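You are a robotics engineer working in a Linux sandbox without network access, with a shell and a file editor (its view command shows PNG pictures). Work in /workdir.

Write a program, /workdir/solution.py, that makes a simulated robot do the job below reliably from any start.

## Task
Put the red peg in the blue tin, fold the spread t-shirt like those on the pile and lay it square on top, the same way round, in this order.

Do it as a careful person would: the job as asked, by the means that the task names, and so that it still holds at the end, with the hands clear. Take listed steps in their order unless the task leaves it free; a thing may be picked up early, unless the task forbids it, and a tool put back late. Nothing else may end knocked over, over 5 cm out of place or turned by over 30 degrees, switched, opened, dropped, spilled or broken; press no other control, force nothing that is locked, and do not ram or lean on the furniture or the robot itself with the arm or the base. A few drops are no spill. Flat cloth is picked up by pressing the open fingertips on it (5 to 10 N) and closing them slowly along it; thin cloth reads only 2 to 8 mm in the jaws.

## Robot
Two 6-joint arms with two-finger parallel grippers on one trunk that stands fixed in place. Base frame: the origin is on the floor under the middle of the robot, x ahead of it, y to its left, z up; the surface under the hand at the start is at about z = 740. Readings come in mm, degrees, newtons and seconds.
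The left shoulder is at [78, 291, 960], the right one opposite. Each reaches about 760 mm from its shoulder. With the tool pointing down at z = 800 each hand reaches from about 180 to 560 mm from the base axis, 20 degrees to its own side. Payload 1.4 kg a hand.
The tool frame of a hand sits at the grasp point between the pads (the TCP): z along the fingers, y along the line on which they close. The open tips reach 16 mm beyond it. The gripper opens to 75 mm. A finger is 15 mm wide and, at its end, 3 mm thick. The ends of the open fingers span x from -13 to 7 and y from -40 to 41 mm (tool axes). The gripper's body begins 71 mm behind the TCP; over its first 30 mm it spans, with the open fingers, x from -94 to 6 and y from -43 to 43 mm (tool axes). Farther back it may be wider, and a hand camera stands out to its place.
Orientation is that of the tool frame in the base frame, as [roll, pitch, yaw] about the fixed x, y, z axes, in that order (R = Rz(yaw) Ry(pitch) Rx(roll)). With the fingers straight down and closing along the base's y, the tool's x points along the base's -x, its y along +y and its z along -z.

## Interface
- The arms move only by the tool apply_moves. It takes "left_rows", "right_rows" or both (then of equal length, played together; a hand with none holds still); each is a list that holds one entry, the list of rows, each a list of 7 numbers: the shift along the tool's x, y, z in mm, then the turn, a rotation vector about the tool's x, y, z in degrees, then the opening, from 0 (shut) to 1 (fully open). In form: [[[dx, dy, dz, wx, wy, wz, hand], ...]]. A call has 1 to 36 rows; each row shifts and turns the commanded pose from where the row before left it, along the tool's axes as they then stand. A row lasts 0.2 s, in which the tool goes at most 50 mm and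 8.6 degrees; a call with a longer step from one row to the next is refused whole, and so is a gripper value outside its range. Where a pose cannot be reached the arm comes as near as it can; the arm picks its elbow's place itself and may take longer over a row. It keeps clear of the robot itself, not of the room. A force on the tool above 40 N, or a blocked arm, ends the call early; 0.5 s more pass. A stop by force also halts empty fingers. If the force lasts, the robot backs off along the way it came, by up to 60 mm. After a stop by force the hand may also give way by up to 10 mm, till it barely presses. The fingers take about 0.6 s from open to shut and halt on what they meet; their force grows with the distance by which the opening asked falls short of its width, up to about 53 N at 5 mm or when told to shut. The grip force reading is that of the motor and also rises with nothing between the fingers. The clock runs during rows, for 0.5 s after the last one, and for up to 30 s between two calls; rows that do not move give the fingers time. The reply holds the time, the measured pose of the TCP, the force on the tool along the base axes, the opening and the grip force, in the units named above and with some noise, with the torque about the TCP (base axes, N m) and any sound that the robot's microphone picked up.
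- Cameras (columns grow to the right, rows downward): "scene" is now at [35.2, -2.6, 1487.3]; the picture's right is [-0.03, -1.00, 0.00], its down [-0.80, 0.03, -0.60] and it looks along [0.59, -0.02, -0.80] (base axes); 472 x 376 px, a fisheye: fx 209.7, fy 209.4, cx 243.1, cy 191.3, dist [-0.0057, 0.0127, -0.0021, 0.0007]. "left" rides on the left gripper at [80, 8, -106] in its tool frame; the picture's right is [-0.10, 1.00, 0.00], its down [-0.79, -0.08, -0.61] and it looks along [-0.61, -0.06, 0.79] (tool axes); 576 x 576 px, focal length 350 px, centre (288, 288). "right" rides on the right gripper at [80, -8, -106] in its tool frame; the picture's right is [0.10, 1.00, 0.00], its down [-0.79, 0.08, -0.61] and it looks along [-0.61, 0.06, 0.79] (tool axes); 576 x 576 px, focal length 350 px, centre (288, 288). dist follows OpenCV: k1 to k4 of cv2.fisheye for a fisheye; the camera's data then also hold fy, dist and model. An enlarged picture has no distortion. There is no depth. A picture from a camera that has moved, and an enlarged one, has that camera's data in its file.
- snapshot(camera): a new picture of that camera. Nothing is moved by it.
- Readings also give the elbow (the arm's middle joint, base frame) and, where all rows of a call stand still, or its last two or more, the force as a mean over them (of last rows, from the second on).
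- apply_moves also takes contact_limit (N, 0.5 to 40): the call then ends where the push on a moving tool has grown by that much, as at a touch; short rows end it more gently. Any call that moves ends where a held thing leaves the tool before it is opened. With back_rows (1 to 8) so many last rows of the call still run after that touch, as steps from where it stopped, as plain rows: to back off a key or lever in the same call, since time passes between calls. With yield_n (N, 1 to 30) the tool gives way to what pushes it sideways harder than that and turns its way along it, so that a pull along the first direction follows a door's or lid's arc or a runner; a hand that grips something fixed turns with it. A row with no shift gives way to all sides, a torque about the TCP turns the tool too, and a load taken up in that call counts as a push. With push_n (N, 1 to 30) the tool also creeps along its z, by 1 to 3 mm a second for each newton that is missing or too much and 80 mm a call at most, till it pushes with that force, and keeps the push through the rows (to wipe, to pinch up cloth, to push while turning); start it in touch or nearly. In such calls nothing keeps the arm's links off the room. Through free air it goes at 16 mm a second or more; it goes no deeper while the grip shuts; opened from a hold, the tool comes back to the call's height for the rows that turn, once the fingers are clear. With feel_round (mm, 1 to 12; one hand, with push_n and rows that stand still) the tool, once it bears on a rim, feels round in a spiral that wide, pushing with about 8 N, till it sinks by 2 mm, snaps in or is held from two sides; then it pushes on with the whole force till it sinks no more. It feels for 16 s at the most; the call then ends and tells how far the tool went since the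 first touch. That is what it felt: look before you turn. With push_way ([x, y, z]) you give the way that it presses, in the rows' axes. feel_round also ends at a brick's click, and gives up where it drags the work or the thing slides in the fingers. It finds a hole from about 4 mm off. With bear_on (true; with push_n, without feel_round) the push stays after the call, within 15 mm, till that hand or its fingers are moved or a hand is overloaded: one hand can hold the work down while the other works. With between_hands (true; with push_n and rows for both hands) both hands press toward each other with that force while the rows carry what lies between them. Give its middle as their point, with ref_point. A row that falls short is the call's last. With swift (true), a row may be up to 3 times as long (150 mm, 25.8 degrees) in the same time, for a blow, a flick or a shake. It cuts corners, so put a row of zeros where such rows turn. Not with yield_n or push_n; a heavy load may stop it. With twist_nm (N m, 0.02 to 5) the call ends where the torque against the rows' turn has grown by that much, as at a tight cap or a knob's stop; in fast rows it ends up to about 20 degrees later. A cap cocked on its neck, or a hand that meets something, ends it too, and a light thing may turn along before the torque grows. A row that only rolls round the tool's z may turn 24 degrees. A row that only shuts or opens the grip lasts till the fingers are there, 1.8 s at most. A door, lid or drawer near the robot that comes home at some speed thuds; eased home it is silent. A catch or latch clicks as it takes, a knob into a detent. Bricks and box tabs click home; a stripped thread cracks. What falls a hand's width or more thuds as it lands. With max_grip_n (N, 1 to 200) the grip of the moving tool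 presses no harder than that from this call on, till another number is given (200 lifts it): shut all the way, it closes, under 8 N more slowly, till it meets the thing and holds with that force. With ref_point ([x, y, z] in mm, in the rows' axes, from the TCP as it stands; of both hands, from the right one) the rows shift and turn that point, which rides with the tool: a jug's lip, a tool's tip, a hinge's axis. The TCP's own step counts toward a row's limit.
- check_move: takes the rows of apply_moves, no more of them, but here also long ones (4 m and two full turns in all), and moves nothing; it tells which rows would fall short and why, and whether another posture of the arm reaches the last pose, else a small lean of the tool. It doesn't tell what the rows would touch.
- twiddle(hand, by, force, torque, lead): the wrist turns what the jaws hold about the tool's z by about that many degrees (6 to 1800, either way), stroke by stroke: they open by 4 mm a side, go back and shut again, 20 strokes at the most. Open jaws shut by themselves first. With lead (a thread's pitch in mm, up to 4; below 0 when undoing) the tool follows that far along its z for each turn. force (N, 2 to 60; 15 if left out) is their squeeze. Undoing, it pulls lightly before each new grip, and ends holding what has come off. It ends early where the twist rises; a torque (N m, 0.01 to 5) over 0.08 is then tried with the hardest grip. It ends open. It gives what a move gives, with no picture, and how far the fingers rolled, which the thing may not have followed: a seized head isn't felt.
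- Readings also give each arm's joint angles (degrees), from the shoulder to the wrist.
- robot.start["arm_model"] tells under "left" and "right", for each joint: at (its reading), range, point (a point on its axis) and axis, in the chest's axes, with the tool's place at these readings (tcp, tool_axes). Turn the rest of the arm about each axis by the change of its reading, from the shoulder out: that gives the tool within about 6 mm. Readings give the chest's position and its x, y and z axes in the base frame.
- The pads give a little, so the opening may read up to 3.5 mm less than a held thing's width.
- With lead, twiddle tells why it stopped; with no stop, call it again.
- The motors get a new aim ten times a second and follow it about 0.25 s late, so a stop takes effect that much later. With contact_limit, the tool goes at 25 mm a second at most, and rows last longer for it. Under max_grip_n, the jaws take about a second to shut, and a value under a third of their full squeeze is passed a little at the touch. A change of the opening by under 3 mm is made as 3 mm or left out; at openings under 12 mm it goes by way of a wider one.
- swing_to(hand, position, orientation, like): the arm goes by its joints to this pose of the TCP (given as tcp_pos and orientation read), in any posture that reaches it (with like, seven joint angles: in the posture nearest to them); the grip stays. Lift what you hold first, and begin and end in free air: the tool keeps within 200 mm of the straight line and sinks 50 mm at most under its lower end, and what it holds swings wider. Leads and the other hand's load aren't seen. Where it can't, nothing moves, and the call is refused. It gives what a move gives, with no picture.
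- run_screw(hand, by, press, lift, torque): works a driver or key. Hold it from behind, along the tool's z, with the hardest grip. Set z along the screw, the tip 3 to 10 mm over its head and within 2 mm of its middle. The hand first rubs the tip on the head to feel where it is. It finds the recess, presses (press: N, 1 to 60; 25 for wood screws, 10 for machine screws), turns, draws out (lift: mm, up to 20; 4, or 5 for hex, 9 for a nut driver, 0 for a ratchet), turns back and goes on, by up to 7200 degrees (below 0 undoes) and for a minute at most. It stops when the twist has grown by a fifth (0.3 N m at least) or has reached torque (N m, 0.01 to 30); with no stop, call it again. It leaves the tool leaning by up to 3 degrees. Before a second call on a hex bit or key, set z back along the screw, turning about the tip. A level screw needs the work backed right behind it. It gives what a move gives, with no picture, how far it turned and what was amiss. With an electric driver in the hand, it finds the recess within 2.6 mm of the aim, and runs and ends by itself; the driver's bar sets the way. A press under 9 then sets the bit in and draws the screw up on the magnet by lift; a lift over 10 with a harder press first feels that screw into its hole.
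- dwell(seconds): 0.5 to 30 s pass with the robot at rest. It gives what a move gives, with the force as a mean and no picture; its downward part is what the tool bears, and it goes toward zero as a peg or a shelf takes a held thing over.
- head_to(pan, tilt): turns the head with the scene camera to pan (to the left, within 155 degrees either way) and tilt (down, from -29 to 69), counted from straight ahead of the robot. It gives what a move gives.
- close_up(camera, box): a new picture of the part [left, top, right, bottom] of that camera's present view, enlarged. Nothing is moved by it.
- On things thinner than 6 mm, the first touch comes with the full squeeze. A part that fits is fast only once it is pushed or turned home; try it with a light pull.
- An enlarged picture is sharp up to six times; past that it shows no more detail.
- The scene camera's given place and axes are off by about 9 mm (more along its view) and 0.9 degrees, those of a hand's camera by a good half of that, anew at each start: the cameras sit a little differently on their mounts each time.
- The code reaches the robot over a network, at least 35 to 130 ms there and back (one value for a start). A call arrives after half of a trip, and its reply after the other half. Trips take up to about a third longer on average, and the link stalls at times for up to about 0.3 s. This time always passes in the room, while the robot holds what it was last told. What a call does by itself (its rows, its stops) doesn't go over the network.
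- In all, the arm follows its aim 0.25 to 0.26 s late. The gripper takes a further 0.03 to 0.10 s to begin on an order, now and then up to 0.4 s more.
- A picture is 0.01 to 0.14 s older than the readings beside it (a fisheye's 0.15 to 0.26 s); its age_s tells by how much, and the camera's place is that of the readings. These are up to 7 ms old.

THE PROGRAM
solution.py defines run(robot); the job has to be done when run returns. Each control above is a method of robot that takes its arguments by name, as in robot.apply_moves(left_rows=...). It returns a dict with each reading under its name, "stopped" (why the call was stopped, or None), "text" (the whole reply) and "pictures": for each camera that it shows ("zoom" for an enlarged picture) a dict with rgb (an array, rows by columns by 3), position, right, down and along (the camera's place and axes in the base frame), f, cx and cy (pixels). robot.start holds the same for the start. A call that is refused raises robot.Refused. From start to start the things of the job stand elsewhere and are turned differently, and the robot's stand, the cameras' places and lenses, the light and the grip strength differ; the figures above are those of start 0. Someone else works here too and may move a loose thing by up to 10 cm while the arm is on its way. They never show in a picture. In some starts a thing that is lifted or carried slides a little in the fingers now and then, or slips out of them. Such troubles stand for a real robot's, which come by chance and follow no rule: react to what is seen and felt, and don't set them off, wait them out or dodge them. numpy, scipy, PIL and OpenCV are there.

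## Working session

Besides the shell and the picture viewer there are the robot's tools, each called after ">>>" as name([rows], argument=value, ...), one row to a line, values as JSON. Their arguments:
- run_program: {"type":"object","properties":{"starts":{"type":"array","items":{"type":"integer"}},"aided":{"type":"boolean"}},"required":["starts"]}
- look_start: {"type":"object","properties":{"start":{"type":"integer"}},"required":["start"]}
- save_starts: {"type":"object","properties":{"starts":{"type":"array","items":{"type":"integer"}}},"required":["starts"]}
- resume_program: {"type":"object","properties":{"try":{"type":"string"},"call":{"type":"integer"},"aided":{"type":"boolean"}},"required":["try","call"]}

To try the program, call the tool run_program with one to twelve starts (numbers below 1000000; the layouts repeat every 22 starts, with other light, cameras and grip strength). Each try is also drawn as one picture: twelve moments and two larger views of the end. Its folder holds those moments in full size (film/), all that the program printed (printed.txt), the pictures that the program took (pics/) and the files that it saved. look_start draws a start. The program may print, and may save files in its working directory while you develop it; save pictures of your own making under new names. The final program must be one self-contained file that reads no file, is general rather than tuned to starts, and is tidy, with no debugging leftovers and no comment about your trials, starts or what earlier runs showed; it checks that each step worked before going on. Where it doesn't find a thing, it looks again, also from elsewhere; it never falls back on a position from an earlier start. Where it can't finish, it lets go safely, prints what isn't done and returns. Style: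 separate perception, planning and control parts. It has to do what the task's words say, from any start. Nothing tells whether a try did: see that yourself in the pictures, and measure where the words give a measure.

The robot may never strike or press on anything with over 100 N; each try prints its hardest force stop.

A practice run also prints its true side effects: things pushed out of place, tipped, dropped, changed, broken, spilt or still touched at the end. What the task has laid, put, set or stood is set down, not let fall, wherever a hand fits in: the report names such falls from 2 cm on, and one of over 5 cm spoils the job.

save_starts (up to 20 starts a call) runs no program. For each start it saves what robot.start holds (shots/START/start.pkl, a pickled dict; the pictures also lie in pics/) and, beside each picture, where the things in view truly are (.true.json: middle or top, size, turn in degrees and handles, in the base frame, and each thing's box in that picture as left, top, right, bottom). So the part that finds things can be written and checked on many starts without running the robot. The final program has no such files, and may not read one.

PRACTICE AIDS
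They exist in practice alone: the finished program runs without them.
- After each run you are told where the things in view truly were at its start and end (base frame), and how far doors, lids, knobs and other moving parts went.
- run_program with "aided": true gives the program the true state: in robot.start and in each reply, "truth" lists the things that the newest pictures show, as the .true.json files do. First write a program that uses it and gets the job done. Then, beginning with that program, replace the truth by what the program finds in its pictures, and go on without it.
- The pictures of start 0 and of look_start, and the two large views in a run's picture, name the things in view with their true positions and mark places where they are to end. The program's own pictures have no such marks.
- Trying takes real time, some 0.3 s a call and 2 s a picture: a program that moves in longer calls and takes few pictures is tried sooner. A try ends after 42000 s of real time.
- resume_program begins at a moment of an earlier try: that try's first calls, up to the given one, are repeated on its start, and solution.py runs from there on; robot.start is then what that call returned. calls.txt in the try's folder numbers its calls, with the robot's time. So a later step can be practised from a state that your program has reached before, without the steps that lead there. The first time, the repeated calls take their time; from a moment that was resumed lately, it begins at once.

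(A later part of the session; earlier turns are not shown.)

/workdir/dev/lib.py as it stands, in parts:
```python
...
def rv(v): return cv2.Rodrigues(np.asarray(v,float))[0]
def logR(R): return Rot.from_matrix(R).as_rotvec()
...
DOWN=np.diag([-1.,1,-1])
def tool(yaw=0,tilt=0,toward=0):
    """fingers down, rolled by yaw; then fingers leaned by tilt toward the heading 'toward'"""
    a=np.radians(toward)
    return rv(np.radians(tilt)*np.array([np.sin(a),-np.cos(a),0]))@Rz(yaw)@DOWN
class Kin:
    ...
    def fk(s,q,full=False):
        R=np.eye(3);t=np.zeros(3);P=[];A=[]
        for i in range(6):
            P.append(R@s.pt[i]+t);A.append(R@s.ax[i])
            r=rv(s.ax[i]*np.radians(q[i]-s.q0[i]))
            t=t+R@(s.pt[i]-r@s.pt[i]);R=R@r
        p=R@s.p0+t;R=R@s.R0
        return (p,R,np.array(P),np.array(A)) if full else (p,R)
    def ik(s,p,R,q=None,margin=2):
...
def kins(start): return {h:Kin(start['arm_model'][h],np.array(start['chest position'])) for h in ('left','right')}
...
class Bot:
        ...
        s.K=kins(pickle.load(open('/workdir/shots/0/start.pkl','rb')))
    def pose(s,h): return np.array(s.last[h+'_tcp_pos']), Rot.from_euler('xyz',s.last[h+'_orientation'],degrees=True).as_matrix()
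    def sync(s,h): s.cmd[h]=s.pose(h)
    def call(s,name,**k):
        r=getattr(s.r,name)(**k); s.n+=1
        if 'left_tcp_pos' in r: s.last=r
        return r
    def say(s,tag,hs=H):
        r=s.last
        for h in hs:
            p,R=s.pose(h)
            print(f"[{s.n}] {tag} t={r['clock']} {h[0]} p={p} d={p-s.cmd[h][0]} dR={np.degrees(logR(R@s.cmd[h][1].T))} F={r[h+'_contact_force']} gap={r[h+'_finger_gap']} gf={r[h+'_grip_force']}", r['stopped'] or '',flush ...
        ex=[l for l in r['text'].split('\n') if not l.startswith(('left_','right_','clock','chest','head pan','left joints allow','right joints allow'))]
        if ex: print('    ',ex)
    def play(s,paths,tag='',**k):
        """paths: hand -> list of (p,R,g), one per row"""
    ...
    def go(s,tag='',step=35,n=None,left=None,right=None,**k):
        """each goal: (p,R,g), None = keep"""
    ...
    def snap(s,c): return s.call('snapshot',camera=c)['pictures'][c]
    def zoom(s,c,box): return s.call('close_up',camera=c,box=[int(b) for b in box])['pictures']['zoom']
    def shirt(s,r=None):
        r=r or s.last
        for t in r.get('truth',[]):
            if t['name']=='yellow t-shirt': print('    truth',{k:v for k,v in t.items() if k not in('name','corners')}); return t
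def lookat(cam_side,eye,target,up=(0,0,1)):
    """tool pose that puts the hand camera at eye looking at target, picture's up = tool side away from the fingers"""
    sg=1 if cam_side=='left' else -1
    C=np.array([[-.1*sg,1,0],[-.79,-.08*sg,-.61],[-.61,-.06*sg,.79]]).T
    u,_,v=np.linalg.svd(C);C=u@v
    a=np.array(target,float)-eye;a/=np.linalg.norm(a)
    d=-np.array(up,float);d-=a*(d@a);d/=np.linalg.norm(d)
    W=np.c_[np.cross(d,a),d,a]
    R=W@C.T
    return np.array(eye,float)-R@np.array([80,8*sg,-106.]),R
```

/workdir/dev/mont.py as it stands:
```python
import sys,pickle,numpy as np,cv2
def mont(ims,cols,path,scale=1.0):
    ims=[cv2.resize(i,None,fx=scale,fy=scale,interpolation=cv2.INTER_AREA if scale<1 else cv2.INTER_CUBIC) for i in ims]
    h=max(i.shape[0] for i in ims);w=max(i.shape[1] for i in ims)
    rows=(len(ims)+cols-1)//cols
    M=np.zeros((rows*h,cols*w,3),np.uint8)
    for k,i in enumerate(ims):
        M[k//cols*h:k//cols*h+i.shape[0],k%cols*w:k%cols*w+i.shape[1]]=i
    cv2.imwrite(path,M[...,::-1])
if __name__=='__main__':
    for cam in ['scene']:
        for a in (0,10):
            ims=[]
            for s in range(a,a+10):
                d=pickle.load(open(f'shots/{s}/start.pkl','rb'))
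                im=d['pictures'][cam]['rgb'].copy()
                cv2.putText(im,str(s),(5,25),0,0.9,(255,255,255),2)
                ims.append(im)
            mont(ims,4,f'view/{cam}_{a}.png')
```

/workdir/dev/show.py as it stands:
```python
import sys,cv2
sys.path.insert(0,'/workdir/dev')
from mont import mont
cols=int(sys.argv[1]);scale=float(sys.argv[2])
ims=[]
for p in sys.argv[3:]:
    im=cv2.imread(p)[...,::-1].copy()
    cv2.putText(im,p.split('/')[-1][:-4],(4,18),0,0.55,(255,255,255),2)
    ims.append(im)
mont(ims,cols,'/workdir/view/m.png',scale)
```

View /workdir/view/m.png

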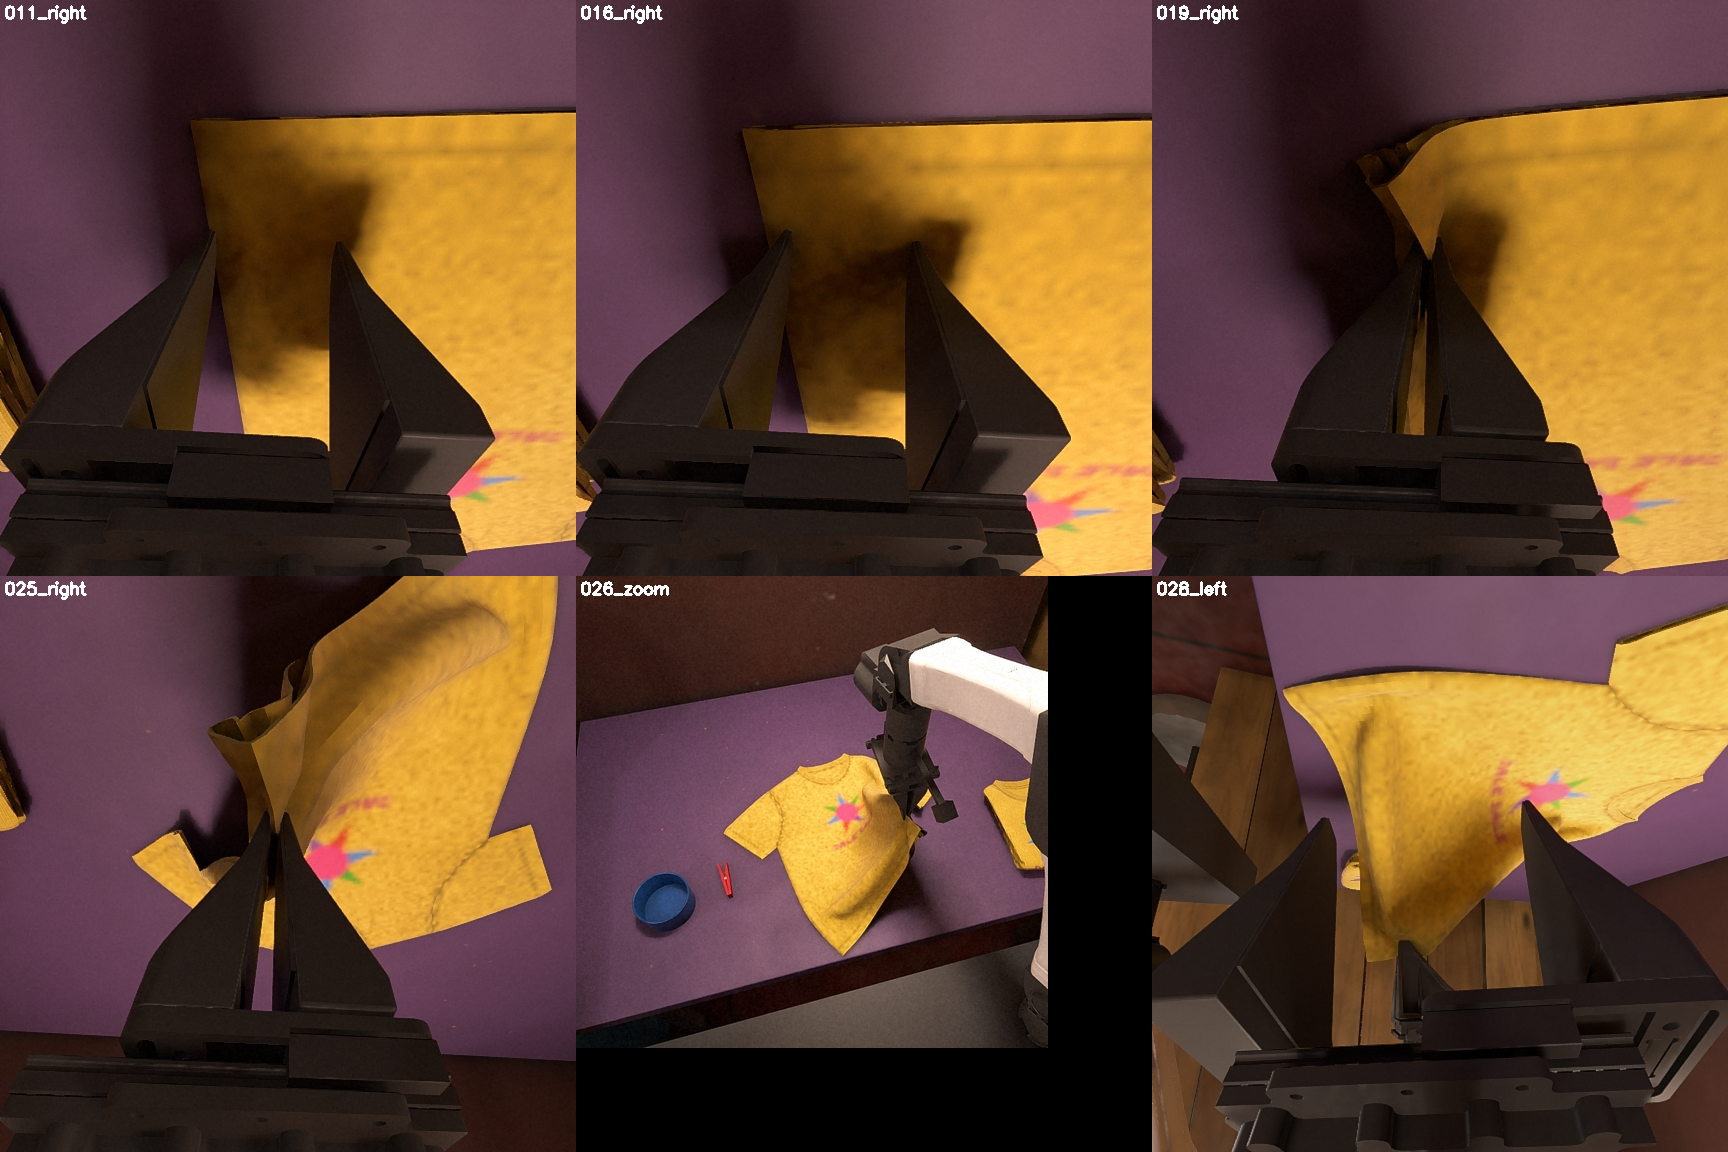

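```bash
cd /workdir; which gcc g++ cc clang; cat > /tmp/e.py <<'E'
import sys,json; sys.path.insert(0,'dev')
from lib import *
def back(pic,uv,z):
    d=pic['along']+pic['right']*(uv[0]-pic['cx'])/pic['f']+pic['down']*(uv[1]-pic['cy'])/pic['f']
    return pic['position']+d*(z-pic['position'][2])/d[2]
for s in range(20):
    d=pickle.load(open(f'shots/{s}/start.pkl','rb'))
    T={}
    for c in ['scene','left','right']:
        for t in json.load(open(f'shots/{s}/pics/000_{c}.true.json'))['things']: T[t['name']]=t
    oc=np.array(T['yellow t-shirt']['own_corners'])
    p=d['pictures']['right']
    hsv=cv2.cvtColor(p['rgb'],cv2.COLOR_RGB2HSV)
    m=((hsv[...,0]>12)&(hsv[...,0]<35)&(hsv[...,1]>110)&(hsv[...,2]>70)).astype(np.uint8)
    n,l,st,_=cv2.connectedComponentsWithStats(m);k=1+st[1:,4].argmax()
    v,u=np.nonzero(l==k)
    a=np.argmin(u+v*1.5);b=np.argmin(-u+v*1.5)
    ha=back(p,(u[a]+.5,v[a]+.5),742);hb=back(p,(u[b]+.5,v[b]+.5),742)
    out=f'{s} right: {(ha-oc[1])[:2]} {(hb-oc[0])[:2]} {"clipped" if min(v[a],v[b])<2 else ""}'
    p=d['pictures']['left']
    tt=[t for t in json.load(open(f'shots/{s}/pics/000_left.true.json'))['things'] if t['name']=='red peg']
    if tt:
        bx=tt[0]['box'];out+=f"  left peg: {(back(p,((bx[0]+bx[2])/2,(bx[1]+bx[3])/2),748)-tt[0]['centre'])[:2]}"
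    print(out)
E
python3 /tmp/e.py
```

```text
0 right: [-10.8  19.1] [-9.5 19. ]   left peg: [-26.6   1.2]
1 right: [ 3.  18.2] [ 2.1 17.8] clipped  left peg: [ 21.6 -25.9]
2 right: [13.2 -2.9] [ 3.4 -9.6]   left peg: [-9.3 23.7]
3 right: [7.1 7.9] [4.5 7.5] clipped  left peg: [  4.5 -15.9]
4 right: [-3.8  9.1] [-9.9  3.3]   left peg: [  4.2 -12.2]
5 right: [-4.9  1.3] [-13.2   2.1]   left peg: [ 11.7 -23.6]
6 right: [22.  22.1] [-6.   8.6]   left peg: [-17.2  27.4]
7 right: [ 0.7 -4.6] [3.  4.8] clipped  left peg: [-5.1 -3.7]
8 right: [-11.    1.2] [-7.1  2. ]   left peg: [-12.4  13.4]
9 right: [-0.9 26.7] [20.6 30.9]   left peg: [-7.8 22.4]
10 right: [-11.   13.5] [ 6.7 15.1]   left peg: [0.8 7.7]
11 right: [ 4.9 -4.2] [ 3.  -3.6]   left peg: [ -2.9 -13.6]
12 right: [ 9.3 11.2] [-3.7  2.8]   left peg: [0.3 0.9]
13 right: [-6.6  6. ] [0.2 6.9]   left peg: [-5.3 -1.1]
14 right: [ 2.5 18.9] [ 1.9 15.2]   left peg: [-8.5 10.3]
15 right: [-2.3 -1.9] [ 11.7 -11. ]   left peg: [ -8.5 -10.1]
16 right: [ 8.6 16. ] [3.1 9.7]   left peg: [  7.  -14.9]
17 right: [19.  10.2] [-1.5  6.7]   left peg: [-17.4  33.8]
18 right: [ 1.8 17.7] [10.8 15.5]   left peg: [8.9 2.3]
19 right: [-3.6 11.5] [4.9 9.9]   left peg: [  4.3 -17.6]which: no gcc in (/usr/local/sbin:/usr/local/bin:/usr/sbin:/usr/bin:/sbin:/bin)
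which: no g++ in (/usr/local/sbin:/usr/local/bin:/usr/sbin:/usr/bin:/sbin:/bin)
which: no cc in (/usr/local/sbin:/usr/local/bin:/usr/sbin:/usr/bin:/sbin:/bin)
which: no clang in (/usr/local/sbin:/usr/local/bin:/usr/sbin:/usr/bin:/sbin:/bin)
```

```bash
cd /workdir; python3 - <<'E'
s=open('dev/lib.py').read()
s=s.replace("""        s.n=0
""","""        s.n=0; s.t0=time.time()
""").replace("""t={r['clock']} {h[0]}""","""t={r['clock']} w={time.time()-s.t0:.0f} {h[0]}""").replace("if ex: print('    ',ex)","if ex and not r['stopped']: print('    ',ex)")
s=s.replace("def lookat(",'''BASE={'left':np.array([60.,300]),'right':np.array([60.,-300])}
def heading(h,p): d=np.asarray(p)[:2]-BASE[h]; return np.degrees(np.arctan2(d[1],d[0]))
def seed(h,p,yaw):
    a=heading(h,p); j6=(yaw-a+180)%360-180
    return [-a,25,85,70,90,j6] if h=='left' else [a,25,85,70,90,-j6]
def fit(K,h,p,yaw,toward=None,t0=0,margin=6):
    """least tilt that reaches"""
    tw=heading(h,p) if toward is None else toward
    for t in range(int(t0),91,2):
        q,e=K[h].ik(np.asarray(p,float),tool(yaw,t,tw),seed(h,p,yaw),margin=margin)
        if e<1 and q[2]>22: return t,tw,q
    return None
def across(h,p,yaw):
    """heading square to the closing line, away from the shoulder"""
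    return yaw if np.cos(np.radians(yaw-heading(h,p)))>0 else yaw+180
def frame(o,a):
    c,s_=np.cos(np.radians(a)),np.sin(np.radians(a))
    return lambda u,v,z=756: np.array([o[0]+c*u-s_*v,o[1]+s_*u+c*v,z])
def smooth(K,h,pts,yaws,t0=0,tw0=None,t1=None,tw1=None):
    """poses along points with a lean that keeps them in reach and changes gently"""
    L=[]
    for p,y in zip(pts,yaws):
        f=fit(K,h,p,y); assert f,(h,p,y); L.append(f[0])
    L=np.array(L,float);n=len(L);i=np.arange(n)
    L=np.max(L[None,:]-4*np.abs(i[:,None]-i[None,:]),1)
    return [tool(y,t,heading(h,p)) for p,y,t in zip(pts,yaws,L)]
def resample(P,step):
    P=np.array(P,float);d=np.r_[0,np.cumsum(np.linalg.norm(np.diff(P[:,:3],axis=0),axis=1))]
    t=np.linspace(0,d[-1],int(np.ceil(d[-1]/step))+1)
    return np.stack([np.interp(t,d,c) for c in P.T],1)
def limit(b,paths,mm=45,deg=8):
    """split rows that are too long"""
    out={h:[] for h in paths};prev={h:(*b.cmd[h],b.g[h]) for h in paths}
    for i in range(len(next(iter(paths.values())))):
        m=1
        for h,v in paths.items():
            m=max(m,int(np.ceil(np.linalg.norm(v[i][0]-prev[h][0])/mm)),int(np.ceil(np.degrees(np.linalg.norm(logR(prev[h][1].T@v[i][1])))/deg)))
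        for h,v in paths.items():
            p0,R0,g0=prev[h];p,R,g=v[i];w=logR(R0.T@R)
            out[h]+=[(p0+(p-p0)*t,R0@rv(w*t),g0+(g-g0)*t) for t in np.arange(1,m+1)/m];prev[h]=v[i]
    return out
def pinch(b,G,gap=.5,force=7,close=True,z=756):
    """G: hand -> (p,R)"""
    b.go('hover',**{h:(np.r_[p[:2],z+60],R,gap) for h,(p,R) in G.items()})
    T={h:np.r_[p[:2],z]-R[:,2]*14 for h,(p,R) in G.items()}
    b.go('low',step=25,**{h:(T[h]-np.r_[(b.pose(h)[0]-b.cmd[h][0])[:2],4],None,None) for h in G})
    b.go('press',n=6,push_n=force,**{h:(None,None,None) for h in G})
    if close: b.go('close',n=3,push_n=force,**{h:(None,None,0) for h in G})
    for h in G:
        p,R=b.cmd[h]; b.cmd[h]=(p+R[:,2]*((b.pose(h)[0]-p)@R[:,2]+force*1.4),R)
def lookat(''')
open('dev/lib.py','w').write(s)
E
cat > solution.py <<'E'
import sys; sys.path.insert(0,'/workdir/dev')
from lib import *
BOX=[130,90,350,280]
def park(b): b.go('park',step=48,left=([280,330,960],DOWN,None),right=([280,-480,960],DOWN,None))
def plan1(K):
    out={}
    for h,uv,y0 in (('left',(60,115),0),('right',(280,-115),60)):
        pts=[];ys=[]
        for t in np.linspace(0,1,21):
            a=6-96*t; c=np.array([439,-145])*(1-t)+np.array([430,-60])*t
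            pts.append(frame(c,a)(uv[0]-170,uv[1])); ys.append(y0-96*t)
        out[h]=list(zip(pts,smooth(K,h,pts,ys)))
    return out
def e1(b):
    P=plan1(b.K)
    pinch(b,{h:P[h][0] for h in H},gap=.4,force=4,close=False)
    b.zoom('scene',BOX)
    for a,c in ((1,11),(11,21)):
        off={h:b.cmd[h][0]-P[h][a-1][0] for h in H}
        b.play(limit(b,{h:[(p+off[h],R,.4) for p,R in P[h][a:c]] for h in H}),'slide',push_n=4)
        b.zoom('scene',BOX); b.shirt()
    b.go('up',**{h:(b.cmd[h][0]+[0,0,80],None,None) for h in H})
def plan2(K):
    # x,y,z of the middle between the hands, heading of the shirt's axis
    W=resample([[293,-161,756,6],[330,-150,900,6],[420,-130,1050,6],[440,-80,1170,-10],[430,-20,1200,50],[430,-60,1190,90],[430,-130,1120,90],[430,-230,980,90],[430,-300,850,90],[430,-330,770,90]],20)
    return W
def e3(b):
    F=frame((270.5,-163.5),6)
    G={}
    for h,v,yaw in (('left',145,-84),('right',-145,96)):
        p=F(225,v); f=fit(b.K,h,p,yaw,across(h,p,yaw)); print(h,p,f); G[h]=(p,tool(yaw,f[0],f[1]))
    pinch(b,G)
    b.snap('left');b.snap('right')
    W=resample([[225,0,756],[225,0,800],[225,0,990]],25)[1:]
    def run(W,tag):
        P={}
        for h,v,yaw in (('left',145,-84),('right',-145,96)):
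            pts=[F(w[0],v,w[2]) for w in W]; P[h]=[(p,R,0) for p,R in zip(pts,smooth(b.K,h,pts,[yaw]*len(pts)))]
        b.play(limit(b,P),tag); b.zoom('scene',BOX); b.shirt()
    run(W,'lift'); b.snap('left');b.snap('right')
    run(resample([[225,0,990],[270,0,995],[200,0,930],[120,0,830],[60,0,765]],25)[1:],'lay'); b.snap('left');b.snap('right')
    b.go('open',**{h:(None,None,.4) for h in H})
    b.go('up',**{h:(b.cmd[h][0]+[-20,0,80],None,None) for h in H})
def e2(b):
    F=frame((270.5,-163.5),6)
    G={}
    for h,v,yaw in (('left',148,-84),('right',-148,-84)):
        p=F(22,v); f=fit(b.K,h,p,yaw,across(h,p,yaw)); print(h,p,f); G[h]=(p,tool(yaw,f[0],f[1]))
    pinch(b,G)
    b.snap('left');b.snap('right')
    def run(W,tag):
        P={}
        for h,v,yaw in (('left',148,-84),('right',-148,-84)):
            pts=[F(w[0],v,w[2]) for w in W]; P[h]=[(p,R,0) for p,R in zip(pts,smooth(b.K,h,pts,[yaw]*len(pts)))]
        b.play(limit(b,P),tag); b.zoom('scene',BOX); b.shirt()
    # fold a short flap over and see whether it stays
    run(resample([[22,0,756],[35,0,790],[70,0,812],[105,0,800],[128,0,768]],15)[1:],'fold'); b.snap('left');b.snap('right')
    b.go('open',**{h:(None,None,.3) for h in H})
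    b.go('up',**{h:(b.cmd[h][0]+[30,0,60],None,None) for h in H}); b.snap('left');b.snap('right')
def run(robot):
    b=Bot(robot); print(time.ctime())
    b.call('head_to',pan=-15,tilt=58)
    {0:e1,22:e2,44:e3}[int(os.getcwd().split('start')[-1])](b)
    park(b); b.zoom('scene',BOX); b.shirt(); print(time.ctime())
E
cat > dev/fake.py <<'E'
"""dry run of a program against the kinematic model only"""
import sys,importlib.util; sys.path.insert(0,'/workdir/dev')
from lib import *
class Fake:
    class Refused(Exception): pass
    def __init__(s,start=0,init=None):
        s.start=pickle.load(open(f'/workdir/shots/{start}/start.pkl','rb')); s.K=kins(s.start); s.st=dict(s.start)
        if init: s.start.update(init); s.st.update(init)
        s.c={h:[np.array(s.st[h+'_tcp_pos']),Rot.from_euler('xyz',s.st[h+'_orientation'],degrees=True).as_matrix()] for h in H}
        s.q={h:np.array(s.st[h+'_joint angles'])[[0,1,3,4,5,6]] for h in H}; s.t=0
    def reply(s):
        r=dict(s.st); r['text']=''; r['clock']=round(s.t,1)
        for h in H:
            p,R=s.K[h].fk(s.q[h]); r[h+'_tcp_pos']=p.tolist(); r[h+'_orientation']=Rot.from_matrix(R).as_euler('xyz',degrees=True).tolist()
            r[h+'_joint angles']=np.insert(s.q[h],2,0).tolist()
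        r['pictures']=dict(s.start['pictures'],zoom=s.start['pictures']['left']); return r
    def apply_moves(s,**k):
        for h in H:
            rows=k.get(h+'_rows')
            if not rows: continue
            assert len(rows[0])<=36
            for i,w in enumerate(rows[0]):
                assert np.linalg.norm(w[:3])<=50 and np.linalg.norm(w[3:6])<=8.6,(h,i,w)
                p,R=s.c[h]; p=p+R@w[:3]; R=R@rv(np.radians(w[3:6])); s.c[h]=[p,R]
                s.q[h],e=s.K[h].ik(p,R,s.q[h],margin=0)
                if e>1: print('   !! short',h,i,p,e,s.q[h])
            n=len(rows[0])
            if k.get('push_n') and not any(np.any(w[:3]) for w in rows[0]):
                p,R=s.c[h]; d=(p[2]-756)/-R[2,2]; s.q[h],e=s.K[h].ik(p+R[:,2]*d,R,s.q[h],margin=0); s.c[h][0]=p+R[:,2]*(d+1.4*k['push_n'])
        s.t+=.5+.2*n
        return s.reply()
    def __getattr__(s,n): return lambda **k: s.reply()
if __name__=='__main__':
    sp=importlib.util.spec_from_file_location('sol','/workdir/solution.py'); m=importlib.util.module_from_spec(sp); sp.loader.exec_module(m)
    for a in sys.argv[1:]:
        os.makedirs(f'/tmp/start{a}',exist_ok=True); os.chdir(f'/tmp/start{a}'); m.run(Fake(int(a)%22))
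E
python3 dev/fake.py 0 22 44 | cut -c1-130
```

```text
Thu Dec 31 18:41:24 2026
   !! short right 11 [ 560.4 -247.9  816. ] 4.779554932233163 [  9.8  76.8  18.7  84.2  90.  -50.2]
[2] hover t=2.9 w=0 l p=[317.6 -42.1 816. ] d=[-0.  0. -0.] dR=[-0. -0.  0.] F=[0.6, 0.9, -0.2] gap=75.1 gf=0.0 
[2] hover t=2.9 w=0 r p=[ 558.  -248.3  815.6] d=[-2.4 -0.4 -0.4] dR=[ 0.  -0.2  0. ] F=[-0.1, 0.0, 0.4] gap=75.1 gf=0.0 
     ['']
[3] low t=4.0 w=0 l p=[317.6 -42.1 766. ] d=[-0.  0. -0.] dR=[-0. -0.  0.] F=[0.6, 0.9, -0.2] gap=75.1 gf=0.0 
[3] low t=4.0 w=0 r p=[ 562.8 -247.5  766. ] d=[0. 0. 0.] dR=[-0.  0. -0.] F=[-0.1, 0.0, 0.4] gap=75.1 gf=0.0 
     ['']
[4] press t=5.7 w=0 l p=[317.6 -42.1 756. ] d=[ -0.   0. -10.] dR=[-0. -0.  0.] F=[0.6, 0.9, -0.2] gap=75.1 gf=0.0 
[4] press t=5.7 w=0 r p=[ 562.8 -247.5  756. ] d=[  0.   0. -10.] dR=[-0.  0. -0.] F=[-0.1, 0.0, 0.4] gap=75.1 gf=0.0 
     ['']
[6] slide t=8.2 w=0 l p=[429.7  56.6 750.4] d=[-0.  0. -0.] dR=[-0. -0. -0.] F=[0.6, 0.9, -0.2] gap=75.1 gf=0.0 
[6] slide t=8.2 w=0 r p=[ 441.7 -261.2  750.4] d=[-0. -0. -0.] dR=[ 0. -0.  0.] F=[-0.1, 0.0, 0.4] gap=75.1 gf=0.0 
     ['']
[8] slide t=10.7 w=0 l p=[545.   50.  750.4] d=[ 0. -0.  0.] dR=[0. 0. 0.] F=[0.6, 0.9, -0.2] gap=75.1 gf=0.0 
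[8] slide t=10.7 w=0 r p=[ 317.4 -169.6  750.4] d=[-0. -0. -0.] dR=[ 0. -0.  0.] F=[-0.1, 0.0, 0.4] gap=75.1 gf=0.0 
     ['']
   !! short left 2 [545.   50.  830.4] 4.965336954012546 [ 31.7  72.2  25.   74.4  90.6 -64.5]
[10] up t=11.8 w=0 l p=[540.1  53.  829.2] d=[-4.9  3.  -1.2] dR=[-0.2 -0.4 -0.1] F=[0.6, 0.9, -0.2] gap=75.1 gf=0.0 
[10] up t=11.8 w=0 r p=[ 317.4 -169.6  830.4] d=[-0. -0. -0.] dR=[ 0. -0. -0.] F=[-0.1, 0.0, 0.4] gap=75.1 gf=0.0 
     ['']
[11] park t=14.9 w=0 l p=[280. 330. 960.] d=[-0.  0. -0.] dR=[ 0. -0.  0.] F=[0.6, 0.9, -0.2] gap=75.1 gf=0.0 
[11] park t=14.9 w=0 r p=[ 280. -480.  960.] d=[-0.  0. -0.] dR=[-0. -0.  0.] F=[-0.1, 0.0, 0.4] gap=75.1 gf=0.0 
     ['']
Thu Dec 31 18:41:24 2026
Thu Dec 31 18:41:24 2026
left [276.9 -14.  756. ] (0, -84, array([ 58.3,  47.1,  91.3,  41.6,  90. , -25.7]))
right [ 307.8 -308.4  756. ] (0, -84, array([-11.7,  21.5, 138.3,  20.2,  90. ,  72.3]))
[2] hover t=2.7 w=0 l p=[276.9 -14.  816. ] d=[-0.  0. -0.] dR=[-0. -0.  0.] F=[0.6, 0.9, -0.2] gap=75.1 gf=0.0 
[2] hover t=2.7 w=0 r p=[ 307.8 -308.4  816. ] d=[-0.  0. -0.] dR=[ 0. -0.  0.] F=[-0.1, 0.0, 0.4] gap=75.1 gf=0.0 
     ['']
[3] low t=3.8 w=0 l p=[276.9 -14.  766. ] d=[-0.  0. -0.] dR=[-0. -0. -0.] F=[0.6, 0.9, -0.2] gap=75.1 gf=0.0 
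[3] low t=3.8 w=0 r p=[ 307.9 -308.4  766. ] d=[-0.  0. -0.] dR=[-0. -0. -0.] F=[-0.1, 0.0, 0.4] gap=75.1 gf=0.0 
     ['']
[4] press t=5.5 w=0 l p=[276.9 -14.  756. ] d=[ -0.   0. -10.] dR=[-0. -0. -0.] F=[0.6, 0.9, -0.2] gap=75.1 gf=0.0 
[4] press t=5.5 w=0 r p=[ 307.9 -308.4  756. ] d=[ -0.   0. -10.] dR=[-0. -0. -0.] F=[-0.1, 0.0, 0.4] gap=75.1 gf=0.0 
     ['']
[5] close t=6.6 w=0 l p=[276.9 -14.  756. ] d=[ -0.   0. -10.] dR=[-0. -0. -0.] F=[0.6, 0.9, -0.2] gap=75.1 gf=0.0 
[5] close t=6.6 w=0 r p=[ 307.9 -308.4  756. ] d=[ -0.   0. -10.] dR=[-0. -0. -0.] F=[-0.1, 0.0, 0.4] gap=75.1 gf=0.0 
     ['']
[8] fold t=9.3 w=0 l p=[382.3  -2.9 768. ] d=[-0.  0. -0.] dR=[-0. -0. -0.] F=[0.6, 0.9, -0.2] gap=75.1 gf=0.0 
[8] fold t=9.3 w=0 r p=[ 413.3 -297.3  768. ] d=[-0.  0.  0.] dR=[-0. -0. -0.] F=[-0.1, 0.0, 0.4] gap=75.1 gf=0.0 
     ['']
[12] open t=10.0 w=0 l p=[382.3  -2.9 768. ] d=[-0.  0. -0.] dR=[-0. -0. -0.] F=[0.6, 0.9, -0.2] gap=75.1 gf=0.0 
[12] open t=10.0 w=0 r p=[ 413.3 -297.3  768. ] d=[-0.  0.  0.] dR=[-0. -0. -0.] F=[-0.1, 0.0, 0.4] gap=75.1 gf=0.0 
     ['']
[13] up t=10.9 w=0 l p=[412.3  -2.9 828. ] d=[-0.  0. -0.] dR=[-0. -0. -0.] F=[0.6, 0.9, -0.2] gap=75.1 gf=0.0 
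[13] up t=10.9 w=0 r p=[ 443.3 -297.3  828. ] d=[-0.  0. -0.] dR=[-0. -0. -0.] F=[-0.1, 0.0, 0.4] gap=75.1 gf=0.0 
     ['']
[16] park t=13.6 w=0 l p=[280. 330. 960.] d=[-0.  0. -0.] dR=[ 0. -0.  0.] F=[0.6, 0.9, -0.2] gap=75.1 gf=0.0 
[16] park t=13.6 w=0 r p=[ 280. -480.  960.] d=[-0.  0. -0.] dR=[-0. -0. -0.] F=[-0.1, 0.0, 0.4] gap=75.1 gf=0.0 
     ['']
Thu Dec 31 18:41:24 2026
Thu Dec 31 18:41:24 2026
left [479.1   4.2 756. ] (4, -84, array([ 37.8,  79.2,  27. ,  71.1,  87.1, -46.1]))
right [ 509.4 -284.2  756. ] (0, 276, array([  7.6,  52.5,  80.9,  46.7,  90. , -88.4]))
   !! short left 11 [479.1   4.2 816. ] 4.425639047785789 [ 37.8  83.3   5.   88.   87.1 -46.1]
[2] hover t=2.9 w=0 l p=[477.6   5.4 814.9] d=[-1.5  1.2 -1.1] dR=[-0.6 -0.8 -0. ] F=[0.6, 0.9, -0.2] gap=75.1 gf=0.0 
[2] hover t=2.9 w=0 r p=[ 509.4 -284.2  816. ] d=[-0. -0. -0.] dR=[ 0. -0.  0.] F=[-0.1, 0.0, 0.4] gap=75.1 gf=0.0 
     ['']
   !! short left 0 [479.6   4.2 799.3] 1.4818143683259684 [ 37.8  79.5  16.4  81.1  87.1 -46.1]
[3] low t=4.0 w=0 l p=[480.5   4.  766. ] d=[ 0. -0.  0.] dR=[0. 0. 0.] F=[0.6, 0.9, -0.2] gap=75.1 gf=0.0 
[3] low t=4.0 w=0 r p=[ 509.4 -284.2  766. ] d=[-0. -0. -0.] dR=[ 0. -0.  0.] F=[-0.1, 0.0, 0.4] gap=75.1 gf=0.0 
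     ['']
[4] press t=5.7 w=0 l p=[480.6   3.3 756. ] d=[  0.1  -0.7 -10. ] dR=[0. 0. 0.] F=[0.6, 0.9, -0.2] gap=75.1 gf=0.0 
[4] press t=5.7 w=0 r p=[ 509.4 -284.2  756. ] d=[ -0.  -0. -10.] dR=[ 0. -0.  0.] F=[-0.1, 0.0, 0.4] gap=75.1 gf=0.0 
     ['']
[5] close t=6.8 w=0 l p=[480.6   3.3 756. ] d=[  0.1  -0.7 -10. ] dR=[-0. -0. -0.] F=[0.6, 0.9, -0.2] gap=75.1 gf=0.0 
[5] close t=6.8 w=0 r p=[ 509.4 -284.2  756. ] d=[ -0.  -0. -10.] dR=[ 0. -0.  0.] F=[-0.1, 0.0, 0.4] gap=75.1 gf=0.0 
     ['']
[8] lift t=9.3 w=1 l p=[479.1   4.2 990. ] d=[-0.  0. -0.] dR=[-0. -0. -0.] F=[0.6, 0.9, -0.2] gap=75.1 gf=0.0 
[8] lift t=9.3 w=1 r p=[ 509.4 -284.2  990. ] d=[-0. -0. -0.] dR=[ 0. -0.  0.] F=[-0.1, 0.0, 0.4] gap=75.1 gf=0.0 
     ['']
[12] lay t=12.8 w=2 l p=[315. -13. 765.] d=[-0.  0. -0.] dR=[-0. -0. -0.] F=[0.6, 0.9, -0.2] gap=75.1 gf=0.0 
[12] lay t=12.8 w=2 r p=[ 345.3 -301.4  765. ] d=[-0. -0. -0.] dR=[ 0. -0.  0.] F=[-0.1, 0.0, 0.4] gap=75.1 gf=0.0 
     ['']
[16] open t=13.5 w=2 l p=[315. -13. 765.] d=[-0.  0. -0.] dR=[-0. -0. -0.] F=[0.6, 0.9, -0.2] gap=75.1 gf=0.0 
[16] open t=13.5 w=2 r p=[ 345.3 -301.4  765. ] d=[-0. -0. -0.] dR=[ 0. -0.  0.] F=[-0.1, 0.0, 0.4] gap=75.1 gf=0.0 
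     ['']
[17] up t=14.6 w=2 l p=[295. -13. 845.] d=[-0.  0. -0.] dR=[-0. -0. -0.] F=[0.6, 0.9, -0.2] gap=75.1 gf=0.0 
[17] up t=14.6 w=2 r p=[ 325.3 -301.4  845. ] d=[-0. -0. -0.] dR=[ 0. -0.  0.] F=[-0.1, 0.0, 0.4] gap=75.1 gf=0.0 
     ['']
[18] park t=17.5 w=2 l p=[280. 330. 960.] d=[-0.  0. -0.] dR=[ 0. -0. -0.] F=[0.6, 0.9, -0.2] gap=75.1 gf=0.0 
[18] park t=17.5 w=2 r p=[ 280. -480.  960.] d=[-0.  0. -0.] dR=[-0. -0.  0.] F=[-0.1, 0.0, 0.4] gap=75.1 gf=0.0 
     ['']
Thu Dec 31 18:41:26 2026
```

```bash
cd /workdir; sed -i 's/if e<1 and q\[2\]>22/if e<1 and q[2]>42/; s/if not l.startswith((.left_/if l and not l.startswith(("left_",'"'"'left_/' dev/lib.py; python3 dev/fake.py 0 22 44 | grep -E '!!|rror'
```

```text
(no output)
```

>>> run_program(starts=[0,22,44], aided=true)

```text
start 0: the program ran to its end; ended at 17 s after 12 calls; force stops 0; side effects: none; picture: runs/005_start0/film.png
truly, at the start (base frame, mm): red peg middle [444.0, 122.0, 748.0], turned 6.0 degrees; blue tin inside top [420.0, 232.0, 744.0], turned -24.0 degrees; yellow t-shirt middle [501.0, -139.0, 742.0], its own corners (two of the hem, then the upper outer ends) [[253.0, 2.0, 742.0], [288.0, -329.0, 742.0], [642.0, -378.0, 743.0], [589.0, 124.0, 743.0]], the middle of its top edge [703.0, -118.0, 742.0], 100% lying open; blue tin middle [420.0, 232.0, 763.0], turned -114.0 degrees
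truly, at the end (base frame, mm): red peg middle [445.0, 125.0, 748.0], turned 6.0 degrees; blue tin inside top [420.0, 232.0, 744.0], turned -24.0 degrees; yellow t-shirt middle [454.0, -115.0, 744.0], its own corners (two of the hem, then the upper outer ends) [[599.0, 100.0, 742.0], [276.0, 79.0, 742.0], [229.0, -280.0, 740.0], [703.0, -121.0, 742.0]], the middle of its top edge [496.0, -289.0, 742.0], 93% lying open; folded yellow t-shirt middle [411.0, -518.0, 771.0], turned -94.0 degrees; folded yellow t-shirt middle [421.0, -530.0, 750.0], turned -96.0 degrees; blue tin middle [420.0, 232.0, 763.0], turned -114.0 degrees
Thu Dec 31 18:42:42 2026
[2] hover t=4.3 w=14 l p=[317.  -35.6 819.8] d=[-0.6  6.5  3.8] dR=[ 0.5  0.2 -0.5] F=[-3.2, 4.1, 0.4] gap=30.2 gf=0.0 
[2] hover t=4.3 w=14 r p=[ 559.5 -246.4  816.5] d=[-0.9  1.5  0.5] dR=[ 0.2 -1.  -1.6] F=[-7.9, -1.5, -1.3] gap=30.1 gf=0.1 
[3] low t=5.5 w=16 l p=[321.7 -47.7 776.8] d=[ 3.5  1.  10.8] dR=[-0.2 -0.4 -0.3] F=[-0.4, 0.1, 1.4] gap=30.2 gf=0.0 
[3] low t=5.5 w=16 r p=[ 561.1 -247.8  778.9] d=[ 0.7  1.6 12.9] dR=[-0.  -0.5 -0.3] F=[-0.2, 1.3, 0.5] gap=30.1 gf=0.2 
[4] press t=7.3 w=37 l p=[323.5 -50.2 761.7] d=[ 5.3 -1.5 -4.3] dR=[-0.7 -0.8 -0.3] F=[0.3, -0.2, 2.7] gap=30.2 gf=0.1 
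[4] press t=7.3 w=37 r p=[ 565.7 -247.   762.9] d=[ 5.3  2.4 -3.1] dR=[ 0.2 -1.2 -0.3] F=[-0.4, 0.6, 0.7] gap=30.1 gf=0.2 
[6] slide t=9.9 w=144 l p=[428.8  40.  760.2] d=[ -1.5 -10.    4.1] dR=[-2.  -0.5  1.6] F=[-5.5, 2.3, 4.5] gap=30.2 gf=0.0 
[6] slide t=9.9 w=144 r p=[ 462.  -262.7  756.7] d=[22.1  0.4 -0.2] dR=[-0.2 -4.1  1.8] F=[5.7, -0.4, 8.5] gap=29.9 gf=0.0 
    truth {'centre': [491.0, -135.0, 743.0], 'top_z': 766.0, 'own_corners': [[406.0, 114.0, 742.0], [217.0, -143.0, 731.0], [463.0, -413.0, 743.0], [687.0, 37.0, 742.0]], 'lies_open': 0.99, 'neck': [657.0, -229.0, 742.0]}
[8] slide t=12.6 w=304 l p=[547.7  38.  760.8] d=[ 2.1 -5.5  4.7] dR=[-1.3 -0.7  0.8] F=[0.9, -0.5, 4.9] gap=30.2 gf=0.3 
[8] slide t=12.6 w=304 r p=[ 332.4 -171.4  758. ] d=[16.8  0.1  1.1] dR=[ 0.4 -2.7  0.7] F=[3.8, -1.8, 9.8] gap=29.9 gf=0.2 
    truth {'centre': [455.0, -116.0, 744.0], 'top_z': 771.0, 'own_corners': [[600.0, 97.0, 742.0], [275.0, 78.0, 742.0], [231.0, -281.0, 740.0], [704.0, -120.0, 742.0]], 'lies_open': 0.93, 'neck': [497.0, -289.0, 742.0]}
[10] up t=13.9 w=336 l p=[543.5  42.3 804.7] d=[ -2.1  -1.2 -31.4] dR=[-0.1  0.6  0.3] F=[0.0, 0.6, -1.2] gap=30.2 gf=0.0 
[10] up t=13.9 w=336 r p=[ 318.7 -173.8  819.7] d=[  3.1  -2.3 -17.2] dR=[-0.3 -0.5  0.3] F=[-0.7, -0.2, -1.2] gap=30.1 gf=0.0 
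[11] park t=17.0 w=347 l p=[287.8 331.4 943.4] d=[  7.8   1.4 -16.6] dR=[ 0.9 -0.9 -1. ] F=[2.6, 1.2, 1.0] gap=30.2 gf=0.0 
[11] park t=17.0 w=347 r p=[ 280.4 -479.2  951.8] d=[ 0.4  0.8 -8.2] dR=[-1.3 -0.7 -1.7] F=[-2.4, 1.8, -1.9] gap=30.1 gf=0.1 
    truth {'centre': [454.0, -115.0, 744.0], 'top_z': 771.0, 'own_corners': [[599.0, 100.0, 742.0], [276.0, 79.0, 742.0], [229.0, -280.0, 740.0], [703.0, -121.0, 742.0]], 'lies_open': 0.93, 'neck': [496.0, -289.0, 742.0]}
Thu Dec 31 18:48:31 2026

start 22: the program ran to its end; ended at 22 s after 17 calls; force stops 0; side effects: none; picture: runs/005_start22/film.png
truly, at the start (base frame, mm): red peg middle [444.0, 122.0, 748.0], turned 6.0 degrees; blue tin inside top [420.0, 232.0, 744.0], turned -24.0 degrees; yellow t-shirt middle [501.0, -139.0, 742.0], its own corners (two of the hem, then the upper outer ends) [[253.0, 2.0, 742.0], [288.0, -329.0, 742.0], [642.0, -378.0, 743.0], [589.0, 124.0, 743.0]], the middle of its top edge [703.0, -118.0, 742.0], 100% lying open; blue tin middle [420.0, 232.0, 763.0], turned -114.0 degrees; folded yellow t-shirt middle [411.0, -518.0, 771.0], turned -94.0 degrees; folded yellow t-shirt middle [421.0, -530.0, 750.0], turned -96.0 degrees
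truly, at the end (base frame, mm): red peg middle [444.0, 122.0, 748.0], turned 6.0 degrees; blue tin inside top [420.0, 232.0, 744.0], turned -24.0 degrees; yellow t-shirt middle [504.0, -139.0, 744.0], its own corners (two of the hem, then the upper outer ends) [[379.0, 15.0, 766.0], [403.0, -299.0, 767.0], [622.0, -384.0, 742.0], [581.0, 119.0, 742.0]], the middle of its top edge [690.0, -125.0, 742.0], 85% lying open; folded yellow t-shirt middle [411.0, -518.0, 771.0], turned -94.0 degrees; folded yellow t-shirt middle [421.0, -530.0, 750.0], turned -96.0 degrees; blue tin middle [420.0, 232.0, 763.0], turned -114.0 degrees
t [ 307.8 -308.4  756. ] (0, -84, array([-11.7,  21.5, 138.3,  20.2,  90. ,  72.3]))
[2] hover t=4.0 w=11 l p=[273.7  -8.7 819.6] d=[-3.2  5.3  3.6] dR=[0.6 0.2 1.6] F=[-3.5, 4.0, 0.3] gap=37.0 gf=0.0 
[2] hover t=4.0 w=11 r p=[ 304.  -304.8  815.8] d=[-3.8  3.6 -0.2] dR=[0.3 1.4 1.8] F=[2.1, 0.0, -1.2] gap=37.0 gf=0.1 
[3] low t=5.2 w=15 l p=[280.1 -19.6 774.3] d=[-0.  -0.3  8.3] dR=[-0.1 -0.2  0.6] F=[-0.9, -0.1, 1.8] gap=37.0 gf=0.1 
[3] low t=5.2 w=15 r p=[ 311.6 -310.   769.1] d=[-0.1  2.   3.1] dR=[0.1 0.3 0.2] F=[-1.0, 0.2, 2.2] gap=37.0 gf=0.0 
[4] press t=6.9 w=51 l p=[282.4 -23.8 761.2] d=[ 2.3 -4.5 -4.8] dR=[-0.8 -0.7  0.5] F=[0.0, 0.1, 4.2] gap=37.0 gf=0.0 
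[4] press t=6.9 w=51 r p=[ 314.6 -310.7  758.2] d=[ 2.9  1.3 -7.8] dR=[ 0.  -0.4  0.1] F=[-1.4, -0.8, 10.5] gap=37.0 gf=0.0 
[5] close t=14.3 w=355 l p=[289.5 -23.8 761. ] d=[ 9.4 -4.5 -5. ] dR=[-0.6 -2.7  0. ] F=[-0.2, 1.1, 9.5] gap=3.6 gf=52.9 
[5] close t=14.3 w=355 r p=[ 319.1 -309.6  758.4] d=[ 7.4  2.4 -7.6] dR=[ 0.9 -1.6  0.2] F=[-0.8, -0.2, 9.3] gap=4.0 gf=9.4 
[8] fold t=17.2 w=428 l p=[380.1  -4.6 766.2] d=[-2.2 -1.7 -1.8] dR=[-0.3 -0.7  0.2] F=[-4.1, 3.6, 2.5] gap=3.6 gf=52.7 
[8] fold t=17.2 w=428 r p=[ 405.7 -293.6  772. ] d=[-7.6  3.7  4. ] dR=[1.2 0.7 0.5] F=[-3.8, -0.2, 2.1] gap=4.0 gf=9.3 
    truth {'centre': [503.0, -140.0, 744.0], 'top_z': 770.0, 'own_corners': [[364.0, 15.0, 758.0], [393.0, -311.0, 749.0], [623.0, -384.0, 742.0], [581.0, 119.0, 742.0]], 'lies_open': 0.85, 'neck': [690.0, -125.0, 742.0]}
[12] open t=18.3 w=463 l p=[382.   -3.  765.1] d=[-0.3 -0.1 -2.9] dR=[-0.3 -0.5  0.4] F=[-4.1, 3.6, 1.5] gap=22.8 gf=0.1 
[12] open t=18.3 w=463 r p=[ 408.2 -295.1  771.7] d=[-5.1  2.2  3.7] dR=[0.7 0.3 0.2] F=[-2.8, 0.7, 1.1] gap=22.8 gf=0.1 
[13] up t=19.2 w=482 l p=[417.4  -7.7 820. ] d=[ 5.1 -4.8 -8. ] dR=[-1.7 -2.   0.6] F=[-1.8, 2.1, -0.4] gap=22.8 gf=0.1 
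[13] up t=19.2 w=482 r p=[ 444.9 -296.4  819.6] d=[ 1.6  0.9 -8.4] dR=[ 0.5 -1.   0.2] F=[1.0, 0.0, -0.8] gap=22.8 gf=0.0 
[16] park t=22.1 w=507 l p=[284.7 332.3 948.8] d=[  4.7   2.3 -11.2] dR=[ 0.6 -1.1  0.3] F=[3.2, 0.6, 1.0] gap=22.8 gf=0.2 
[16] park t=22.1 w=507 r p=[ 279.5 -477.6  952.3] d=[-0.5  2.4 -7.7] dR=[ 0.5  0.8 -2.5] F=[-0.8, -0.2, -2.5] gap=22.8 gf=0.1 
    truth {'centre': [504.0, -139.0, 744.0], 'top_z': 770.0, 'own_corners': [[379.0, 15.0, 766.0], [403.0, -299.0, 767.0], [622.0, -384.0, 742.0], [581.0, 119.0, 742.0]], 'lies_open': 0.85, 'neck': [690.0, -125.0, 742.0]}
Thu Dec 31 18:51:07 2026

start 44: the program ran to its end; ended at 32 s after 19 calls; force stops 0; side effects: none; picture: runs/005_start44/film.png
truly, at the start (base frame, mm): red peg middle [444.0, 122.0, 748.0], turned 6.0 degrees; blue tin inside top [420.0, 232.0, 744.0], turned -24.0 degrees; yellow t-shirt middle [501.0, -139.0, 742.0], its own corners (two of the hem, then the upper outer ends) [[253.0, 2.0, 742.0], [288.0, -329.0, 742.0], [642.0, -378.0, 743.0], [589.0, 124.0, 743.0]], the middle of its top edge [703.0, -118.0, 742.0], 100% lying open; blue tin middle [420.0, 232.0, 763.0], turned -114.0 degrees; folded yellow t-shirt middle [411.0, -518.0, 771.0], turned -94.0 degrees
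truly, at the end (base frame, mm): red peg middle [444.0, 122.0, 748.0], turned 6.0 degrees; blue tin inside top [420.0, 232.0, 744.0], turned -24.0 degrees; yellow t-shirt middle [423.0, -150.0, 749.0], its own corners (two of the hem, then the upper outer ends) [[456.0, 24.0, 742.0], [510.0, -281.0, 742.0], [432.0, -305.0, 741.0], [423.0, 47.0, 741.0]], the middle of its top edge [529.0, -153.0, 746.0], 49% lying open; folded yellow t-shirt middle [411.0, -518.0, 771.0], turned -94.0 degrees; folded yellow t-shirt middle [421.0, -530.0, 750.0], turned -96.0 degrees; blue tin middle [420.0, 232.0, 763.0], turned -114.0 degrees
 d=[-4.4  0.9  6.3] dR=[-0.   0.3 -0.2] F=[-4.8, -0.9, 1.7] gap=37.1 gf=0.0 
[4] press t=7.5 w=41 l p=[477.2   6.7 760.1] d=[ 7.1  0.5 -5.7] dR=[-0.1 -1.   0.4] F=[-2.3, 2.5, 2.8] gap=37.8 gf=0.1 
[4] press t=7.5 w=41 r p=[ 516.4 -283.   758.4] d=[-0.1  1.6 -7.6] dR=[ 0.  -0.4 -0.2] F=[-3.1, 0.1, 2.4] gap=37.1 gf=0.0 
[5] close t=18.7 w=458 l p=[479.    0.3 758.3] d=[ 8.9 -5.9 -7.5] dR=[-0.6 -1.6  0.2] F=[-5.9, 4.1, 8.7] gap=2.1 gf=52.8 
[5] close t=18.7 w=458 r p=[ 523.  -284.   756.1] d=[ 6.5  0.6 -9.9] dR=[-0.2 -1.8 -0.2] F=[-3.2, 0.9, 9.4] gap=2.4 gf=23.0 
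[8] lift t=22.0 w=545 l p=[482.3   0.3 957.3] d=[  3.2  -3.9 -32.7] dR=[ 0.2  1.2 -0.4] F=[2.5, -2.5, -0.8] gap=2.1 gf=52.9 
[8] lift t=22.0 w=545 r p=[ 510.2 -283.8  965.7] d=[  0.8   0.4 -24.3] dR=[ 0.5  0.9 -0.1] F=[4.9, -0.2, 1.5] gap=2.4 gf=22.5 
    truth {'centre': [496.0, -146.0, 849.0], 'top_z': 955.0, 'own_corners': [[443.0, 27.0, 750.0], [442.0, -298.0, 743.0], [506.0, -312.0, 804.0], [493.0, 28.0, 791.0]], 'lies_open': 0.19, 'neck': [505.0, -156.0, 743.0]}
[12] lay t=26.8 w=650 l p=[333.6 -14.6 764. ] d=[18.6 -1.6 -1. ] dR=[ 0.5 -2.6 -0.5] F=[3.6, -2.2, 9.3] gap=2.1 gf=53.6 
[12] lay t=26.8 w=650 r p=[ 348.8 -302.3  758.3] d=[ 3.5 -0.9 -6.7] dR=[-0.5 -0.1  0.1] F=[0.6, 0.9, 9.5] gap=2.4 gf=22.1 
    truth {'centre': [423.0, -151.0, 749.0], 'top_z': 771.0, 'own_corners': [[457.0, 22.0, 742.0], [511.0, -281.0, 741.0], [431.0, -304.0, 741.0], [424.0, 47.0, 741.0]], 'lies_open': 0.49, 'neck': [529.0, -156.0, 747.0]}
[16] open t=28.0 w=690 l p=[326.2 -16.6 761.6] d=[11.2 -3.6 -3.4] dR=[ 0.5 -2.1 -0.4] F=[1.2, -1.1, 6.9] gap=30.1 gf=0.1 
[16] open t=28.0 w=690 r p=[ 342.3 -304.   758.2] d=[-3.  -2.6 -6.8] dR=[-1.2  0.9 -0.2] F=[-0.9, 0.8, 9.6] gap=30.1 gf=0.0 
[17] up t=29.2 w=711 l p=[298.3 -12.4 813.7] d=[  3.3   0.6 -31.3] dR=[ 0.9  0.2 -0.4] F=[0.4, -0.6, -1.8] gap=30.1 gf=0.0 
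[17] up t=29.2 w=711 r p=[ 324.9 -304.2  824.2] d=[ -0.4  -2.8 -20.8] dR=[-0.6  0.2 -0. ] F=[0.9, -1.0, -2.3] gap=30.4 gf=0.1 
[18] park t=32.2 w=717 l p=[280.8 328.  931.6] d=[  0.8  -2.  -28.4] dR=[0.6 0.7 0.3] F=[0.3, 0.6, -1.2] gap=30.1 gf=0.0 
[18] park t=32.2 w=717 r p=[ 279.6 -482.3  944.1] d=[ -0.4  -2.3 -15.9] dR=[-1.2 -0.7  1.5] F=[-3.7, 1.9, -1.2] gap=30.4 gf=0.0 
    truth {'centre': [423.0, -150.0, 749.0], 'top_z': 770.0, 'own_corners': [[456.0, 24.0, 742.0], [510.0, -281.0, 742.0], [432.0, -305.0, 741.0], [423.0, 47.0, 741.0]], 'lies_open': 0.49, 'neck': [529.0, -153.0, 746.0]}
Thu Dec 31 18:54:40 2026
```

```bash
cd /workdir/runs; python3 /workdir/dev/show.py 4 1 $(ls 005_start0/pics/*zoom.png | tail -3) $(ls 005_start22/pics/*zoom.png | tail -2) 005_start44/pics/*zoom.png
```

```text
(no output)
```

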